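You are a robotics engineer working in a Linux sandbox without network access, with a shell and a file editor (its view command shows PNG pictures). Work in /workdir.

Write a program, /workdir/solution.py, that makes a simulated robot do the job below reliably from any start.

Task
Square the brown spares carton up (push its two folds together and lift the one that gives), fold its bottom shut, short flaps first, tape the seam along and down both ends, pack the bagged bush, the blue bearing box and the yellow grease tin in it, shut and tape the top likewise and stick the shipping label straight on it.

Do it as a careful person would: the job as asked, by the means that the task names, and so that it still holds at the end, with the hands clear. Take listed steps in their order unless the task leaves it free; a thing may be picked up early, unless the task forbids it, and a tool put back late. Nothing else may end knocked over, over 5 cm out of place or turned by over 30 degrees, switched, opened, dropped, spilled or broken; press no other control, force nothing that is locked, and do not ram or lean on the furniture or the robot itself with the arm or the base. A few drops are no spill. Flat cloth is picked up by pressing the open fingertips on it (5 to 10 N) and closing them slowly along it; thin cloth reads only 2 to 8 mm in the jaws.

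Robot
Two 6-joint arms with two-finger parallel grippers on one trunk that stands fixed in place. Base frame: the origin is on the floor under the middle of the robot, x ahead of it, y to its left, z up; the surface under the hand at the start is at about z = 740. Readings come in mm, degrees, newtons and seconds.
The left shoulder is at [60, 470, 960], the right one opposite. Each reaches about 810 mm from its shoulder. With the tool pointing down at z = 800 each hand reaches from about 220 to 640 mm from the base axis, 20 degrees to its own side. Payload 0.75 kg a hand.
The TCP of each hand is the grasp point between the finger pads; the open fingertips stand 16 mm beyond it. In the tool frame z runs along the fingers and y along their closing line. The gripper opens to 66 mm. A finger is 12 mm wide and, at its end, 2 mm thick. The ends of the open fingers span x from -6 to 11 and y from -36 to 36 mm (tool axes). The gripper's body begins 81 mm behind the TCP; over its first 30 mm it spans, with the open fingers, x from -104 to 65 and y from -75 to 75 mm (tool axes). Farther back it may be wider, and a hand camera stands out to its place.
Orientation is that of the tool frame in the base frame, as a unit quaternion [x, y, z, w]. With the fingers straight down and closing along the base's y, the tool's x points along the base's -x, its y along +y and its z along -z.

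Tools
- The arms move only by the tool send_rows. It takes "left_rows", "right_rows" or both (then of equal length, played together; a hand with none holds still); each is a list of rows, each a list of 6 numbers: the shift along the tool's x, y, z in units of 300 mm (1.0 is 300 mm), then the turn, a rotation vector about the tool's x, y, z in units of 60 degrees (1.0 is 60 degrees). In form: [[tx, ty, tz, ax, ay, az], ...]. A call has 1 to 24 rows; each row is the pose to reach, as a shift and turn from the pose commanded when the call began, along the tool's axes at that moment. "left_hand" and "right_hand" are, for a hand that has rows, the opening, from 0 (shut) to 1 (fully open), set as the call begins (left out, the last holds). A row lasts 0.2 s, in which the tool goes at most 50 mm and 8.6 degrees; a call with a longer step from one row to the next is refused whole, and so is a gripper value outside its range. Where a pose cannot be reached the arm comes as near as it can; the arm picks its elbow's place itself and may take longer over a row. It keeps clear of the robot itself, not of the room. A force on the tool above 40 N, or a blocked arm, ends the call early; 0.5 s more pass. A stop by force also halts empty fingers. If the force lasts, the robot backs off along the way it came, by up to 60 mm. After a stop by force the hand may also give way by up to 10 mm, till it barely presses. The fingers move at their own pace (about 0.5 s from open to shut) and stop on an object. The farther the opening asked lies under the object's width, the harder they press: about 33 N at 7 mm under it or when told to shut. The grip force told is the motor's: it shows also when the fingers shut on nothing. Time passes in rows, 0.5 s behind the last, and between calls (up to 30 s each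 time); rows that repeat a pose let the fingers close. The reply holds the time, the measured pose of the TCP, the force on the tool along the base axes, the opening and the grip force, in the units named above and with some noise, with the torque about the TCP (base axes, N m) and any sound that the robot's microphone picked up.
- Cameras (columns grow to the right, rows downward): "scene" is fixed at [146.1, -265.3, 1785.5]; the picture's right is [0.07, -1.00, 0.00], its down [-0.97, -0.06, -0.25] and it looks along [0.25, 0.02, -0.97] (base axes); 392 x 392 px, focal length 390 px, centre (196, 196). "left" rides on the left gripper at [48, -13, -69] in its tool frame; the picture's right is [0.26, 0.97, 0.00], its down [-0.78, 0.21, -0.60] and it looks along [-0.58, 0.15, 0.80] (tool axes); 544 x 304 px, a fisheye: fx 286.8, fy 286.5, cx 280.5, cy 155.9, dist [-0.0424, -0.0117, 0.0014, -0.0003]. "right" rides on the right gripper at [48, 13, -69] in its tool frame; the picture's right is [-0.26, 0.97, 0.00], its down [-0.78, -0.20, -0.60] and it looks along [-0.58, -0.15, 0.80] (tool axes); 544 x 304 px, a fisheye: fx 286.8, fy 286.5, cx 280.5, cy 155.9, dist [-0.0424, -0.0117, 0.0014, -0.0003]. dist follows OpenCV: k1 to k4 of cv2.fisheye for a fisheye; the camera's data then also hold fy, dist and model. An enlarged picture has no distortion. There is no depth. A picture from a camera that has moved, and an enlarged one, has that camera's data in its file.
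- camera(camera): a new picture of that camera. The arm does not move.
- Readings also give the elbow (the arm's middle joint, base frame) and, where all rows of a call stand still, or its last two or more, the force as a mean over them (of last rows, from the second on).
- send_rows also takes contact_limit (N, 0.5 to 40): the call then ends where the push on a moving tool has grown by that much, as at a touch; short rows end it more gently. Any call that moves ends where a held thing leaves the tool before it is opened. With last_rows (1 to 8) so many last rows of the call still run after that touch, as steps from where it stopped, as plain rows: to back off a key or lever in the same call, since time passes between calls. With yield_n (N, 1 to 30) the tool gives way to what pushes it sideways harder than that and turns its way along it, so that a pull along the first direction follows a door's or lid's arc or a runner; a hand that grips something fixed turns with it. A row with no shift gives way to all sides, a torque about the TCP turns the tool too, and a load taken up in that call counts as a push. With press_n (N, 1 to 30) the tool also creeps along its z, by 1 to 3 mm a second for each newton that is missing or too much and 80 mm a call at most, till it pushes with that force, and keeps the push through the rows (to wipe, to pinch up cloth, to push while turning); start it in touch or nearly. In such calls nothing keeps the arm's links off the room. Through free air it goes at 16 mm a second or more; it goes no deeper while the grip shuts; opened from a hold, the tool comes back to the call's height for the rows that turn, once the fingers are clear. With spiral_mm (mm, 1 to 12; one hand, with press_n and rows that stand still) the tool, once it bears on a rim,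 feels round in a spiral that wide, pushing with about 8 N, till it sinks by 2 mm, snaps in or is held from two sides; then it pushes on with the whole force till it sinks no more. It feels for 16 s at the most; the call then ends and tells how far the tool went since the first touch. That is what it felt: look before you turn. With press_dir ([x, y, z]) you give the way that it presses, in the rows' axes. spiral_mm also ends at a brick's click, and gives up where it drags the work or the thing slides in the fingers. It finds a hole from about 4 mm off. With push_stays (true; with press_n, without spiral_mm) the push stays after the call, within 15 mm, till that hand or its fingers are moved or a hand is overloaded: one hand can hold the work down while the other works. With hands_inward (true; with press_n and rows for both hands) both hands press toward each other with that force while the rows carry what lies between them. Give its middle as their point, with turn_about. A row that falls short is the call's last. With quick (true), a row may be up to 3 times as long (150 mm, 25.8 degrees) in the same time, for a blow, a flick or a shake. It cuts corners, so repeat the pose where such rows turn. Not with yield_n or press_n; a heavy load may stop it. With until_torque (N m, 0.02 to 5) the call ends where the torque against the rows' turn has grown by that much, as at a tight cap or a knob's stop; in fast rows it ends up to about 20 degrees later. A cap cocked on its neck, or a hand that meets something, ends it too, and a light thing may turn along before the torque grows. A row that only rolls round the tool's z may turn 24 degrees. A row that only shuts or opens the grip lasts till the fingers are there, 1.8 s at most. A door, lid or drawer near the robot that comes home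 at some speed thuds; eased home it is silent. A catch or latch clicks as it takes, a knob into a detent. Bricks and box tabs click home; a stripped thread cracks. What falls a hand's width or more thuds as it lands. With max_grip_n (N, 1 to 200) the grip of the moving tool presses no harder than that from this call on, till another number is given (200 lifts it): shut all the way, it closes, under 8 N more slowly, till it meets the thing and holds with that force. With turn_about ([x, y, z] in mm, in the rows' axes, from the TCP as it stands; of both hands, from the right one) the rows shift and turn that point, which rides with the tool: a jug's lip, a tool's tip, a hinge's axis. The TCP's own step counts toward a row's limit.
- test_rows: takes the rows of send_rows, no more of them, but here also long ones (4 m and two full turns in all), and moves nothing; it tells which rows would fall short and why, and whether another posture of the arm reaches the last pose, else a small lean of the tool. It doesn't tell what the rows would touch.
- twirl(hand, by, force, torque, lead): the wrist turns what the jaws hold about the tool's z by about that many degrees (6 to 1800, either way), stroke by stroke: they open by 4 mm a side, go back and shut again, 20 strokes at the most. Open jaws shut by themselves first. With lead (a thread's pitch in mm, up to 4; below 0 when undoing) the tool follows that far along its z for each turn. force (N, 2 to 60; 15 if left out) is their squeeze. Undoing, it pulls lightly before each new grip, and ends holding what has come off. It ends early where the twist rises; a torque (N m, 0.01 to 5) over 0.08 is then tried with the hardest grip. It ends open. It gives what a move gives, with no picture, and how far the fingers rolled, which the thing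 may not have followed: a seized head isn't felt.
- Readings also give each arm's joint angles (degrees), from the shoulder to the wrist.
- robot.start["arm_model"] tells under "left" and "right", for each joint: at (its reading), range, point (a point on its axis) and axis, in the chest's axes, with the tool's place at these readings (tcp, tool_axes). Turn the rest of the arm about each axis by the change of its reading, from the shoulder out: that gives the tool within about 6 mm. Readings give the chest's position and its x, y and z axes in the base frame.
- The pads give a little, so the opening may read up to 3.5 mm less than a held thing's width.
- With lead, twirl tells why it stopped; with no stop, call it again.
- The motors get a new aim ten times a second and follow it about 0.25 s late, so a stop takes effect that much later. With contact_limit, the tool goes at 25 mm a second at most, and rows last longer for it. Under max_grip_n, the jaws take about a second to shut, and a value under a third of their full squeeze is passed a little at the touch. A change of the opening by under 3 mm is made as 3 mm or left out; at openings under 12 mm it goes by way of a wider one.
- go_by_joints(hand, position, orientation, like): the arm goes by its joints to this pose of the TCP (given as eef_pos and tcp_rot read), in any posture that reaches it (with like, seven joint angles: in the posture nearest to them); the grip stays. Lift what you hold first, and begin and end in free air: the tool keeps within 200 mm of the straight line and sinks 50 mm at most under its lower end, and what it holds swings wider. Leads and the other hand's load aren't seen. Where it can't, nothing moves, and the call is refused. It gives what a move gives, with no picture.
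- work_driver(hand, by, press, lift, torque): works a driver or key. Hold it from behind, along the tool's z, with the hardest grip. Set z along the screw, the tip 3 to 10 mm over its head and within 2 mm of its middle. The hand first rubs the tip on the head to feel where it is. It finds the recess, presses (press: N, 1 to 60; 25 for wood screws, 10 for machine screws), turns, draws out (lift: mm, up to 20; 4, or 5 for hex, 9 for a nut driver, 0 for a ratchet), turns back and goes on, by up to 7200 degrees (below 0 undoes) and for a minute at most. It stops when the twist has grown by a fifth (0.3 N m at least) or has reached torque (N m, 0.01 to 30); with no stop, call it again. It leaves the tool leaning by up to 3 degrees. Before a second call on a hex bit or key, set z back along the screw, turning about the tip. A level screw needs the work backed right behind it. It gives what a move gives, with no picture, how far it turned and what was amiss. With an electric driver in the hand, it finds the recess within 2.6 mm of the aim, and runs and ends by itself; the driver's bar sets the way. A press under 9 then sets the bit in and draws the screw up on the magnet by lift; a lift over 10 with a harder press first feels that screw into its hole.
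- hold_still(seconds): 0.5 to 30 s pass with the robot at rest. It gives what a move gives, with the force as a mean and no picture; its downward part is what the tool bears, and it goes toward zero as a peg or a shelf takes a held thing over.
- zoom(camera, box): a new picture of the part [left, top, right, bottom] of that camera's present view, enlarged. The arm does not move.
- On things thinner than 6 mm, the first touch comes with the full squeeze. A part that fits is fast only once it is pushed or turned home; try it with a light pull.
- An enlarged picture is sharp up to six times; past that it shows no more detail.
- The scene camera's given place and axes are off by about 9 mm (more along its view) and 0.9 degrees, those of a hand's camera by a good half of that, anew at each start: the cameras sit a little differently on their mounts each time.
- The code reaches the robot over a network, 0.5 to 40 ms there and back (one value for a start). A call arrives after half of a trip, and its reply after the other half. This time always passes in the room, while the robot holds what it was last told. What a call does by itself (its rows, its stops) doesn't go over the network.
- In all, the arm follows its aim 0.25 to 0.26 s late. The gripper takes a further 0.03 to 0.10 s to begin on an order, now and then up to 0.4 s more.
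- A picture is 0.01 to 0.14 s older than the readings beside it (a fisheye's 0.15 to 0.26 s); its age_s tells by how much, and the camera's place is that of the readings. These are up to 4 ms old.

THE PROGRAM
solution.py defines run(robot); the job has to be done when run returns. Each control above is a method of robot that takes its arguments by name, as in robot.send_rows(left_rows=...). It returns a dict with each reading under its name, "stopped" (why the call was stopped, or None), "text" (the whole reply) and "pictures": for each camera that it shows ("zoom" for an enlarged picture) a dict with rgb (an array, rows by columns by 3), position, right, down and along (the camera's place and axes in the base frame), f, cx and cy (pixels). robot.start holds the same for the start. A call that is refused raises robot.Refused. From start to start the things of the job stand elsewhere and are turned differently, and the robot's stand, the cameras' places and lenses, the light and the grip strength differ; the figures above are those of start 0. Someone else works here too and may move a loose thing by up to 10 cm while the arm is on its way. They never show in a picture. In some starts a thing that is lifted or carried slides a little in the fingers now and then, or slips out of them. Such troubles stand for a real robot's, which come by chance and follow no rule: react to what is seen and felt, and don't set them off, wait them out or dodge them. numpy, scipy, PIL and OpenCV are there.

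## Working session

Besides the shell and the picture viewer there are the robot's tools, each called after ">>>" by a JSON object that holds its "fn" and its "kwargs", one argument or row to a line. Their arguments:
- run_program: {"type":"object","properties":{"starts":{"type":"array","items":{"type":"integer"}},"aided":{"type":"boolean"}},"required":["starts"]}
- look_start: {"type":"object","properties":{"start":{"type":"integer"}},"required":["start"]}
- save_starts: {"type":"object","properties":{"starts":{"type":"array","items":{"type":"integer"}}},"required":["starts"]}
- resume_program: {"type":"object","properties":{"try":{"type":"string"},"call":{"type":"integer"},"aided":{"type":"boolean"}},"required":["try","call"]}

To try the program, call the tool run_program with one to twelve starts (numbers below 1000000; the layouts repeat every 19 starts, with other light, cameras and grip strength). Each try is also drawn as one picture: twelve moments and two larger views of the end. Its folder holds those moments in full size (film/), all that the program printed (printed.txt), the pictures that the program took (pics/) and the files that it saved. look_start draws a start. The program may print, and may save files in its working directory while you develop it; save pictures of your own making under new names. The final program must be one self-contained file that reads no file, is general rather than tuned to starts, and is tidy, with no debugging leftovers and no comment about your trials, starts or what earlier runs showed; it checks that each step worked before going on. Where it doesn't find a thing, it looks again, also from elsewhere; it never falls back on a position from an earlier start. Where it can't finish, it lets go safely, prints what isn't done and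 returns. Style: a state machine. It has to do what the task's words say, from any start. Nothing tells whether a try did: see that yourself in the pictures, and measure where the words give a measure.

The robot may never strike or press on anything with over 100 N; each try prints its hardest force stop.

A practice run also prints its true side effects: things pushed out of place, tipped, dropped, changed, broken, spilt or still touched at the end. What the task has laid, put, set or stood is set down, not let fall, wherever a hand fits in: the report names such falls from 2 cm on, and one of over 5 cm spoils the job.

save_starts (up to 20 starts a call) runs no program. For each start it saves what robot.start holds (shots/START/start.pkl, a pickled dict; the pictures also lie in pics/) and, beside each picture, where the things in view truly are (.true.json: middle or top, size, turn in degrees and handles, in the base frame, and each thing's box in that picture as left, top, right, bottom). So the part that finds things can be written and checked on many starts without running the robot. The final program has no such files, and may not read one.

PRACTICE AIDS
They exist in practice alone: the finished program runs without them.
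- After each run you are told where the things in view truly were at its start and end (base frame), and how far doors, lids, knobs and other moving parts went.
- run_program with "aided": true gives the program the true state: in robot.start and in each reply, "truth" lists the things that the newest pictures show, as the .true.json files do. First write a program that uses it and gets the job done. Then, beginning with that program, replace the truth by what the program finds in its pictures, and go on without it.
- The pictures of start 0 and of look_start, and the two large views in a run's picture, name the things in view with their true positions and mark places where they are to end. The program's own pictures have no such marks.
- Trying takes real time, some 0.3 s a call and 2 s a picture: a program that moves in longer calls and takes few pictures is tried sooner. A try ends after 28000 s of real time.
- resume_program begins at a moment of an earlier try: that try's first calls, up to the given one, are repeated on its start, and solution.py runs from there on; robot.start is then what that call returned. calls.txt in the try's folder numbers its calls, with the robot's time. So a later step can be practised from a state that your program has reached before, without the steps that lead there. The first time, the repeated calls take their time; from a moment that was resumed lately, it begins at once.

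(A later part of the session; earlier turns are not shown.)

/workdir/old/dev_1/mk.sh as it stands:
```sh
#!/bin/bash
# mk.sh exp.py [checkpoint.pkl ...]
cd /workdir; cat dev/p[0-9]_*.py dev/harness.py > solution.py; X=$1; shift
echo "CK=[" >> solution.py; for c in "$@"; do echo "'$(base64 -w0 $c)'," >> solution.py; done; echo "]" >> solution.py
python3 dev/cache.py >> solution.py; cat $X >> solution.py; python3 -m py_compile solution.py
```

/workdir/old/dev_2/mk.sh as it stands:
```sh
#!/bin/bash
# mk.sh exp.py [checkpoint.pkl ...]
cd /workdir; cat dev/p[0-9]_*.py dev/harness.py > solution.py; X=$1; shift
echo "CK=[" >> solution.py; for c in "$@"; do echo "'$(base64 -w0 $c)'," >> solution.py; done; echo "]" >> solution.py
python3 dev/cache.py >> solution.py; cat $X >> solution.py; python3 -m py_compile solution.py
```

```bash
cd /workdir; ls; wc -l dev/p[0-9]_*.py; cat dev/mk.sh; ls runs | tail -20
```

```text
__pycache__
dev
old
pics
runs
shots
solution.py
start0
tmp
    94 dev/p1_geo.py
   270 dev/p2_arm.py
   215 dev/p3_see.py
   177 dev/p4_plan.py
   127 dev/p5_cal.py
   227 dev/p6_find.py
   468 dev/p7_act.py
   411 dev/p8_tool.py
   597 dev/p9_job.py
  2586 total
#!/bin/bash
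# mk.sh ['python lines'] [checkpoint.pkl ...]
cd /workdir; cat dev/p[0-9]_*.py dev/harness.py > solution.py
X="$1"; shift
echo "CK=[" >> solution.py; for f in "$@"; do echo "'$(base64 -w0 $f)'," >> solution.py; done; echo "]" >> solution.py
python3 dev/cache.py >> solution.py; if [ -f "$X" ]; then cat "$X"; else echo "$X"; fi >> solution.py; python3 -m py_compile solution.py
081_start3
081_start5
081_start7
082_start0
083_start3
084_start5
085_start3
086_start1
087_start10
088_start17
089_start3
090_start1
091_start130
091_start135
091_start26
091_start29
091_start30
091_start31
091_start34
091_start37
```

```bash
cd /workdir; cat dev/p8_tool.py
```

```text
# ---------------------------------------------------------------- the tape gun

ROLLER, ROLLER_RADIUS, GUN_WEIGHT = V(104, -60, 0), 12.0, 5.0
GUN = V([0, 0, 0, 56], [90, -48, 0, 30], [-110, -27, 0, 18], [-172, -27, 0, 18])  # the gun as balls
HANDLE = (19.5, 24.5)  # what the jaws read on its handle
HANDLE_END, HANGING = V(-140, -27, 0), 262.0  # where it is taken to hang in the jaws, and how far it hangs down from there
WALL = END + ROLLER_RADIUS  # from the carton's middle to the roller on an end wall
TAIL = 57.0  # how far the tape runs down each end
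# The steeper the gun points at a wall, the less it pries the jaws open. Under 59 degrees, its blade meets the last wall first.
FIRST_LEAN, LAST_LEANS = -50.0, (71, 67, 63, 59)
GUN_REACH = 572.0  # with the wrist farther out, the shoulder cannot lift the gun


def gun_blocks(gun):
    return [block(gun @ shift(x, y), *size) for x, y, size in
            ((0, 0, (108, 58)), (80, -42, (76, 62, 54)), (-120, -27, (140, 24, 30)))]


def gun_grip(tilt, flip=180):
    return shift(-72, -27, -11) @ turn(y=-tilt) @ DOWN @ turn(z=flip)


GRIP = gun_grip(35)  # the hand's pose on the gun while it tapes


def gun_at(y, z, lean):
    """The gun on its roller in a stance's frame, ready to roll to the left."""
    return shift(0, y, z) @ turn(x=-lean) @ facing((0, 0, 0), -X, -Y) @ shift(*-ROLLER)


def gun_push(gun, grip, force=NO_PUSH):
    """What the hand exerts to bear the gun and to press its roller with this force."""
    hand = (gun @ grip)[:3, 3]
    torque = np.cross(apply(gun, ROLLER) - hand, force) + np.cross(apply(gun, V(-12, -10, 0)) - hand, GUN_WEIGHT * Z)
    return np.r_[force + GUN_WEIGHT * Z, torque / 1000]


def stroke_way(stance, top, lean):
    """The hand's way along the seam and back in outline, where the gun leans so on the last wall."""
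    points = [(-WALL - 55, 45, 0), (-WALL - 30, -TAIL, FIRST_LEAN), (-WALL, -TAIL, FIRST_LEAN), (-WALL, 5, FIRST_LEAN), (-WALL, 14, -30),
              (-124, 19, 0), (-115, 15, 10), (10, 12, 18), (121, 12, 22), (WALL + 6, 8, lean), (WALL + 6, -TAIL, lean),
              (WALL, -TAIL, 22), (WALL + 24, -TAIL, 45), (WALL + 30, 50, 30), (0, 70, 15), (-WALL - 55, 45, 0)]
    return [stance @ gun_at(y, top + z, tilt) @ GRIP for y, z, tilt in points]


def gun_approach(gun, grip=GRIP):
    return [shift(z=130) @ gun @ grip, shift(z=30) @ gun @ grip @ shift(z=-30), gun @ grip]


def gun_transit(gun, end, x, y, z):
    """The hand's way from above the lying gun to the pose end. It rolls while it points down, so that the gun hangs in the jaws."""
    lifted = gun_approach(gun)[0]
    upright = facing((0, 0, 0), -Z, lifted[:3, 1])
    swing = (bearing(end[:3, 1]) - bearing(upright[:3, 1])) % 360
    return [lifted] + [shift(x, y, z) @ turn(z=swing * t) @ upright for t in np.linspace(0, 1, 4)] + [end]


def plan_gun(arm, gun, stance, top, blocks, spare):
    """The lean on the last wall and the transit that suit the stroke best, and the joints above the gun; None if nothing does."""
    def transit(via):
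        return gun_transit(gun, stroke_way(stance, top, 0)[0], *via)

    def workable(lean):
        way = stroke_way(stance, top, lean)
        reach = max(norm((apply(T, -WRIST * Z) - SHOULDER['right'] - arm.base)[:2]) for T in way)
        return (reach < GUN_REACH - (spare if lean == LAST_LEANS[-1] else 12)
                and rate(arm, way, blocks, 22, follow(arm, transit(via), q)[-1])[1] is not None)

    starts = [q for q in arm.postures(gun_approach(gun)[0]) if rate(arm, gun_approach(gun), blocks, 45, q)[1] is not None]
    if not starts or gap(hand_hull(gun @ GRIP, 45), [TRUNK]) < 8:
        return None
    arm.load = carried(inv(GRIP), GUN)
    cost, via, q = min(((rate(arm, transit(via), blocks + [carton_block(stance, top + 20)], 22, q)[0] + via[2] / 10, via, q) for q in starts
                        for via in itertools.product((340, 400), (-520, -580), (960, 1030, 1100))), key=lambda entry: entry[0])
    lean = cost < np.inf and next(filter(workable, LAST_LEANS), None)
    arm.load = NO_LOAD
    say('   gun', lean, via, round(min(cost - 90, 999)), q.round())  # DEV
    return (lean, via, q) if lean else None


def handy_gun_places(gun, table, blocks, sweep):
    """Places for the gun, clear of the blocks and the sweep, where the hand has room to take it for taping; the nearest first."""
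    places = [level(x, y, GUN_LEVEL, 10) for x in range(420, 541, 20) for y in range(-740, -559, 20)]
    places = [T for T in places if gap(hand_hull(T @ GRIP, 45), [TRUNK]) > 15 and gap(carried(T, GUN), blocks) > 20
              and inside(table, carried(T, GUN)).min() > 25 and gap(sweep, gun_blocks(T)) > ELBOW_ROOM + 15]
    return sorted(places, key=lambda T: norm(T[:2, 3] - gun[:2, 3]))


def close_on_handle(rig, way):
    """From above the gun, close the right hand on its handle."""
    rig.move({'right': way[1]}, grip={'right': 45})
    rig.settle(['right'])
    rig.move({'right': way[2]}, step=10, push={'right': -2 * Z})
    show(rig, 'at', ['right'])  # DEV
    rig.grip({'right': 0}, 6)
    expect(HANDLE[0] < rig.width('right') < HANDLE[1], "the jaws missed the tape gun's handle")


def grasp_gun(rig, gun, grip=GRIP):
    close_on_handle(rig, gun_approach(gun, grip))
    rig.arm['right'].load = carried(inv(grip), GUN)
    rig.move({'right': shift(z=30) @ gun @ grip}, step=8, push={'right': gun_push(gun, grip)})


def lower(rig, hand, pose, heights, **options):
    """Lower the hand toward the pose, step by step, until its load rests on something; returns the height that is left."""
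    for z in heights:
        rig.move({hand: shift(z=z) @ pose}, step=6, **options)
        lag = rig.pose(hand)[2, 3] - rig.aim(hand)[2, 3]
        if lag > 6 and rig.force(hand)[2] > 6:
            break
    return z + lag


def release_gun(rig, gun, grip=GRIP):
    """From above its place, lay the gun down and let go."""
    way = gun_approach(gun, grip)
    rig.move({'right': shift(z=60) @ way[2]}, step=25, swing=5, push={'right': gun_push(gun, grip)})
    height = lower(rig, 'right', way[2], (42, 28, 14, 0))
    show(rig, 'down', ['right'])  # DEV
    rig.move({'right': shift(z=height) @ way[2]}, push={'right': NO_PUSH})
    rig.arm['right'].load = NO_LOAD
    rig.move({'right': [rig.aim('right')] * 3 + [shift(z=height) @ T for T in way[1::-1]]}, step=20, grip={'right': 45})


def shift_gun(rig, gun, goal, blocks):
    """Lift the flat gun a little, with a hand that stands more upright, and lay it down at the goal; it turns early or late."""
    def places(late):
        spot, facing_as = (goal, gun) if late else (gun, goal)
        return [shift(z=35) @ T for T in (gun, level(*apply(spot, GUN_MIDDLE), heading(facing_as)) @ shift(*-GUN_MIDDLE), goal)]

    def make(tilt, flip, late):
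        grip = gun_grip(tilt, flip)
        return gun_approach(gun, grip) + [T @ grip for T in places(late)] + gun_approach(goal, grip)[::-1]

    crowded = [np.mean([max(0, 20 - gap(carried(T, GUN), [TRUNK, *blocks])) for T in dense(places(late))]) for late in (0, 1)]
    (tilt, flip, late), q = choose(rig.arm['right'], make, itertools.product((20, 10, 0), (180, 0), (0, 1)), blocks, 45,
                                   lambda tilt, flip, late: 10 * crowded[late] + 10 * (flip == 0))
    grip = gun_grip(tilt, flip)
    travel(rig, 'right', q, blocks + gun_blocks(gun))
    grasp_gun(rig, gun, grip)
    for T in places(late)[1:]:
        rig.move({'right': T @ grip}, step=25, swing=5, push={'right': gun_push(T, grip)})
    release_gun(rig, goal, grip)


def tip_gun(rig, gun, table, blocks):
    """Take the gun that stands on its edge by the handle and tip it over: onto its plate, unless there is no room on that side."""
    x, y, z = apply(gun, HANDLE_END)

    def make(side, tilt, flip):
        hand = turn(z=heading(gun)) @ turn(y=-tilt) @ DOWN @ turn(z=flip)
        tipped = shift(x, y, z + 28) @ turn(*45 * np.cross(Z, side * gun[:3, 2])) @ hand
        return gun_approach(shift(x, y, z + 6), hand) + gun_approach(tipped, np.eye(4))[::-1]

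    def dislike(side, *_):
        fallen = carried(shift(*70 * side * gun[:3, 2]) @ gun, GUN)
        return 40 * (side > 0) + 5 * max(0, -min(gap(fallen, blocks), inside(table, fallen[0]) - 30))

    option, q = choose(rig.arm['right'], make, itertools.product((-1, 1), (25, 0, -20), (180, 0)), blocks, 55, dislike)
    way = make(*option)
    travel(rig, 'right', q, blocks + gun_blocks(gun))
    rig.move({'right': way[1:3]}, step=15, grip={'right': 60})
    rig.grip({'right': 0}, 5)
    rig.move({'right': way[3]}, swing=4)
    swung(rig)  # DEV
    rig.move({'right': way[3:4] * 3 + way[4:]}, step=15, grip={'right': 55})


def swing_gun(rig, gun, goal, blocks):
    """Lift the gun that lies on its back by its handle's end till it hangs, and lay it down the other way; it swivels in the jaws."""
    def hand(gun, ahead, height, tilt, flip):
        return level(*apply(gun, HANDLE_END)[:2], TABLE + height, heading(gun)) @ shift(ahead) @ turn(y=-tilt) @ DOWN @ turn(z=flip)

    def make(tilt, flip, back):
        taking = gun_approach(hand(gun, 0, 19, tilt, flip), np.eye(4))
        lifting = [hand(gun, *point, flip) for point in ((40, 110, tilt), (130, 250, 20), (150, 330, 25), (150, 330, 0))]
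        laying = [hand(goal, HANGING * (1 - cos(a)) + back, HANGING * sin(a) + 42 * cos(a), min(a, 30), flip + 180) for a in range(90, -1, -15)]
        turning = [hand(goal, HANGING + back, 330, lean, flip + 180) for lean in (0, 30)]
        return taking + lifting + turning + laying + gun_approach(laying[-1], np.eye(4))[1::-1]

    option, q = choose(rig.arm['right'], make, itertools.product((25, 0, -20), (180, 0), (0, 50, -50)), blocks, 45, lambda *option: abs(option[2]))
    way = make(*option)
    travel(rig, 'right', q, blocks + gun_blocks(gun))
    close_on_handle(rig, way)
    rig.move({'right': way[3:9]}, step=20, swing=5, push={'right': GUN_WEIGHT * Z})
    rig.move({'right': way[9:-2]}, step=12, push={'right': NO_PUSH})
    swung(rig)  # DEV
    rig.move({'right': [rig.aim('right')] * 3 + way[-2:]}, step=20, grip={'right': 45})


def corner_hold(stance, top, lift=0.0):
    """The left hand on the far flap's corner, out of the gun's way."""
    head = V(sin(40), cos(40), 0)
    return stance @ tips_at(V(58, 85, top + 3 + lift), -head * sin(58) - Z * cos(58), V(head[1], -head[0], 0))


class Stroke:
    """The gun's roller, led over a carton by its y, its height over the top and the gun's lean."""

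    def __init__(self, rig, stance, top, grip):
        self.rig, self.stance, self.top, self.grip = rig, stance, top, grip
        self.width = rig.width('right')

    def go(self, points, force=(0, 0), step=4):
        guns = [self.stance @ gun_at(y, self.top + z, lean) for y, z, lean in points]
        push = gun_push(guns[-1], self.grip, self.stance[:3, :3] @ V(0, *force))
        self.rig.move({'right': [gun @ self.grip for gun in guns]}, step=step, swing=5, push={'right': push})
        say('#', self.rig.robot.n, V(*points[-1]), V(*force), 'roller', self.roller(), 'w', self.rig.width('right'), 'felt %.1f' % self.felt(np.sign(points[-1][0])), 'L', apply(inv(self.stance), self.rig.pose('left')[:3, 3]).round())  # DEV

    def roller(self):
        return apply(inv(self.stance) @ self.rig.pose('right') @ inv(self.grip), ROLLER) - self.top * Z

    def felt(self, side):
        """The roller's push on an end wall, from the twist in the wrist."""
        tool = self.rig.pose('right')
        free, pressing = (gun_push(tool @ inv(self.grip), self.grip, -side * force * self.stance[:3, 1])[3:] @ tool[:3, 2]
                          for force in (0, 1))
        return (-V(*self.rig.reading['right_torque']) @ tool[:3, 2] - free) / (pressing - free)

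    def on_wall(self, side, y, heights, lean):
        """Roll along an end wall, hard enough for the tape to stick but not to pry the jaws open; returns the wall's y."""
        push, wall = 5.0, None
        for z in heights:
            for _ in range(5):
                self.go([(y, z, lean)] * 2, (-side * push, 0))
                felt = self.felt(side)
                if felt < 2:
                    y -= side * 5
                    continue
                wall = wall or self.roller()[1] + side * felt
                if felt > 4.9 or self.rig.width('right') > self.width + 0.5:
                    break
                push = min(push + min(1.2 * (5.4 - felt), 2.5), 12)
            expect(wall, "the roller does not meet the carton's end")
        return wall

    def on_top(self, *points):
        """Roll along the top to each y and lean, always at the height at which the roller bears; hop over what holds it up."""
        for y, lean in points:
            for _ in range(3):
                self.go([(y, np.clip(self.roller()[2], 2, 22), lean)], (0, -9), 8)
                _, held, height = self.roller()
                if y - held < 18:
                    break
                self.go([(held, height + 12, lean), (held + 12, height + 12, lean)])
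                self.go([(held + 12, height + 2, lean)] * 2, (1, -9))
            else:
                raise Trouble('the roller is stuck on the seam')

    def run(self, lean):
        """Tape up the right end, along the seam and down the left end, and cut; the left hand holds the carton."""
        rig, stance, top = self.rig, self.stance, self.top
        rig.stay(['left'], push={'left': -16 * Z})
        expect(abs(rig.pose('left')[2, 3] - rig.aim('left')[2, 3]) < 12, 'the long flaps do not lie flat')
        self.go([(-WALL - 30, -TAIL, FIRST_LEAN)], step=15)
        self.go([(-WALL - 6, -TAIL, FIRST_LEAN)], step=6)
        off = np.clip(self.on_wall(-1, -WALL, (-TAIL, -40, -20, -4), FIRST_LEAN) + WALL, -8, 8)
        self.go([(off - WALL, 5, FIRST_LEAN), (off - WALL, 14, -30), (off - 124, 19, 0), (off - 104, 19, 10)])
        self.go([(off - 104, 14, 10)] * 3, (1, -9))
        self.on_top((-75, 14), (-30, 17), (10, 18))
        rig.move({'left': shift(*stance[:3, :3] @ V(0, 5, 25)) @ rig.aim('left')}, step=10, push={'left': NO_PUSH})
        rig.move({'left': [corner_hold(stance, top, 30), corner_hold(stance, top, 8)]}, step=20, swing=3, grip={'left': 20})
        rig.move({'left': corner_hold(stance, top)}, step=5)
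        rig.stay(['left'], push={'left': -16 * Z})
        self.on_top((50, 20), (90, 22), (off + 129, 22))
        self.go([(off + 129, 14, 26)])
        self.go([(off + WALL, 12, 45), (off + WALL + 6, 8, lean), (off + WALL + 6, -14, lean)])
        wall = self.on_wall(1, off + WALL, (-14, -30, -45, -TAIL), lean)
        self.go([(wall + 2, -TAIL, 37), (wall + 6, 5 - TAIL, 22)], (-3, 0))
        self.go([(wall + 24, 5 - TAIL, 45)], step=5)
        self.go([(wall + 30, -20, 45), (wall + 30, 50, 30)], step=8)
        self.go([(0, 70, 15), (-WALL - 55, 45, 0)], step=25)


# ---------------------------------------------------------------- the things to pack

PACKING_LEAN = 28


def item_block(name, pose):
    width, height = ITEMS[name]
    return block(pose @ shift(z=height / 2), *[width] * (1 + (name == BOX)), height)


def item_grip(name, turned, lean):
    height = ITEMS[name][1]
    tips = height / 3
    return turn(z=turned) @ shift(z=(height + tips) / 2) @ turn(y=-lean) @ DOWN @ shift(-3, 0, (height - tips) / 2 - 16)


def in_carton(pose):
    return pose[2, 3] > TABLE + 1


def item_way(hand, name, pose, grip, looking):
    """The hand's way down to a thing at this pose; it begins clear of the carton, or where the camera sees the thing."""
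    T = pose @ grip
    if in_carton(pose):
        return [shift(z=2 * OPEN_END - 30) @ T, shift(z=30) @ T, T]
    return [aimed(hand, T, pose[:3, 3], 215) if looking else shift(z=90) @ T, shift(z=35) @ T, T]


def plan_carry(arm, name, source, target, blocks):
    """The cost of the least awkward grips on a thing at its old and its new place; these, each with the joints above it, or None."""
    def rated(pose, lean, step, looking):
        grips = [item_grip(name, turned, lean) for turned in range(0, 360, step)]
        return min(((*rate(arm, item_way(arm.hand, name, pose, grip, looking), blocks, 66 if looking else ITEMS[name][0] + 8), grip)
                    for grip in grips), key=lambda entry: entry[0])

    best = np.inf, None
    for lean in (PACKING_LEAN,) if in_carton(target) else (0, 15, 30, 45):
        pick = rated(source, lean, 90 if name == BOX else 30, True)
        put = pick[1] is not None and rated(target, lean, 360 if in_carton(target) else 90 if name == BOX else 30, False)
        if put and pick[0] + put[0] < best[0]:
            best = pick[0] + put[0], (pick[:0:-1], put[:0:-1])
    say('CARRY', arm.hand, name, round(min(best[0], 999)), *[w[1].round() for w in best[1] or []])  # DEV
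    return best


def grasp_item(rig, hand, name, way):
    rig.move({hand: way[1]}, step=25)
    rig.settle([hand])
    rig.move({hand: way[2]}, step=10)
    show(rig, 'at', [hand])  # DEV
    expect(rig.pose(hand)[2, 3] - way[2][2, 3] < 9, f'the fingers came down on the {name}')
    rig.grip({hand: 0}, 5)
    expect(any(-8 < rig.width(hand) - size < 6 for size in ITEMS[name]), f'the jaws missed the {name}')
    rig.arm[hand].load = V([0, 0, 10, 36])
    rig.move({hand: way[1::-1]}, step=20)


def release_item(rig, hand, name, way):
    rig.move({hand: shift(z=15) @ way[1]}, step=20)
    rig.settle([hand], 3, 1)
    height = lower(rig, hand, way[2], (24, 10, -3))
    show(rig, 'down', [hand])  # DEV
    expect(rig.width(hand) > 12, f'the {name} has slipped out of the jaws')
    rig.arm[hand].load = NO_LOAD
    rig.move({hand: [shift(z=max(height, -3)) @ way[2]] * 4}, grip={hand: rig.width(hand) + 10})
    rig.move({hand: [shift(z=15) @ way[1], way[0]]}, step=20)


# ---------------------------------------------------------------- the label

PINCH = -45.0  # where the jaws take the label's free end


def feeder_blocks(label):
    """The feeder, and the label as low as its free end may be brushed down."""
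    return [block(label @ shift(26, 0, -FEEDER_HEIGHT / 2), 118, 120, FEEDER_HEIGHT), block(label @ shift(z=-8), *LABEL, 4)]


def label_spot(stance, across):
    """The label's pose on the shut carton, beside the seam."""
    return stance @ shift(across, 0, LOW) @ turn(z=-90)


def label_pinch(label, x, z, flip, aside, pitch):
    """The fingertips at x and z from the label's pinched spot, one over the other; they bend the label, but do not twist it."""
    return label @ shift(PINCH + x, 0, z) @ turn(y=pitch) @ turn(z=aside) @ tips_at(V(0, 0, 0), X, flip * Z)


def peeling_way(label, *hold):
    return [label_pinch(label, x, z, *hold) for x, z in ((-32, 70), (-32, 0), (0, 0), (-15, 25), (-65, 80), (-65, 170))]


def laying_way(label, *hold):
    return [label_pinch(label, x, z, *hold, pitch) for x, z, pitch in
            ((25, 110, 25), (25, 60, 25), (15, 35, 25), (8, 12, 27), (8, 17, 27), (-25, 17, 27), (-85, 80, 27))]


def plan_label(arm, label, stance, blocks):
    """The cost, the hold, the place across the seam and the first joints of the least awkward way to bring the label to the carton."""
    def make(flip, aside, pitch, across):
        return peeling_way(label, flip, aside, pitch) + laying_way(label_spot(stance, across), flip, aside)[:2]

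    options = itertools.product((1, -1), (0, -12, -24, -36), (25, 37, 49), (41, -41))
    return best_of(arm, make, options, blocks + [carton_block(stance, LOW)], 28, lambda flip, aside, pitch, across: (pitch - 25) ** 2 / 8 - aside)


def hanging_label(spot):
    """The label's pose in the jaws, at the start of its laying."""
    return spot @ shift(PINCH + 25, 0, 110) @ turn(y=39) @ shift(-PINCH)


def peel_label(rig, way):
    rig.move({'left': way[1]}, step=20, grip={'left': 28})
    rig.settle(['left'])
    rig.move({'left': way[2]}, step=8)
    with suppress(Trouble):  # a label that shifts between the shutting jaws counts as a lost load
        rig.grip({'left': 0}, 5)
    rig.move({'left': way[3]}, step=6, grip={'left': 0})
    rig.move({'left': way[4]}, step=10)
    rig.move({'left': way[5]}, step=25)


def dab_at(label, x, z, lean, flip):
    """The right fingertips over a line across the label."""
    return label @ tips_at(V(x, 0, z + 5 * sin(lean)), V(-sin(lean), 0, -cos(lean)), flip * Y)


def dab(rig, label, x, *hold):
    """Press the label down with the right fingertips, and keep them there."""
    if rig.arm['right'].push.any():
        rig.move({'right': shift(z=15) @ rig.aim('right')}, step=8, push={'right': NO_PUSH})
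    rig.move({'right': dab_at(label, x, 16, *hold)}, step=20)
    rig.move({'right': dab_at(label, x, 0, *hold)}, step=6)
    rig.stay(['right'], push={'right': -8 * Z})
```

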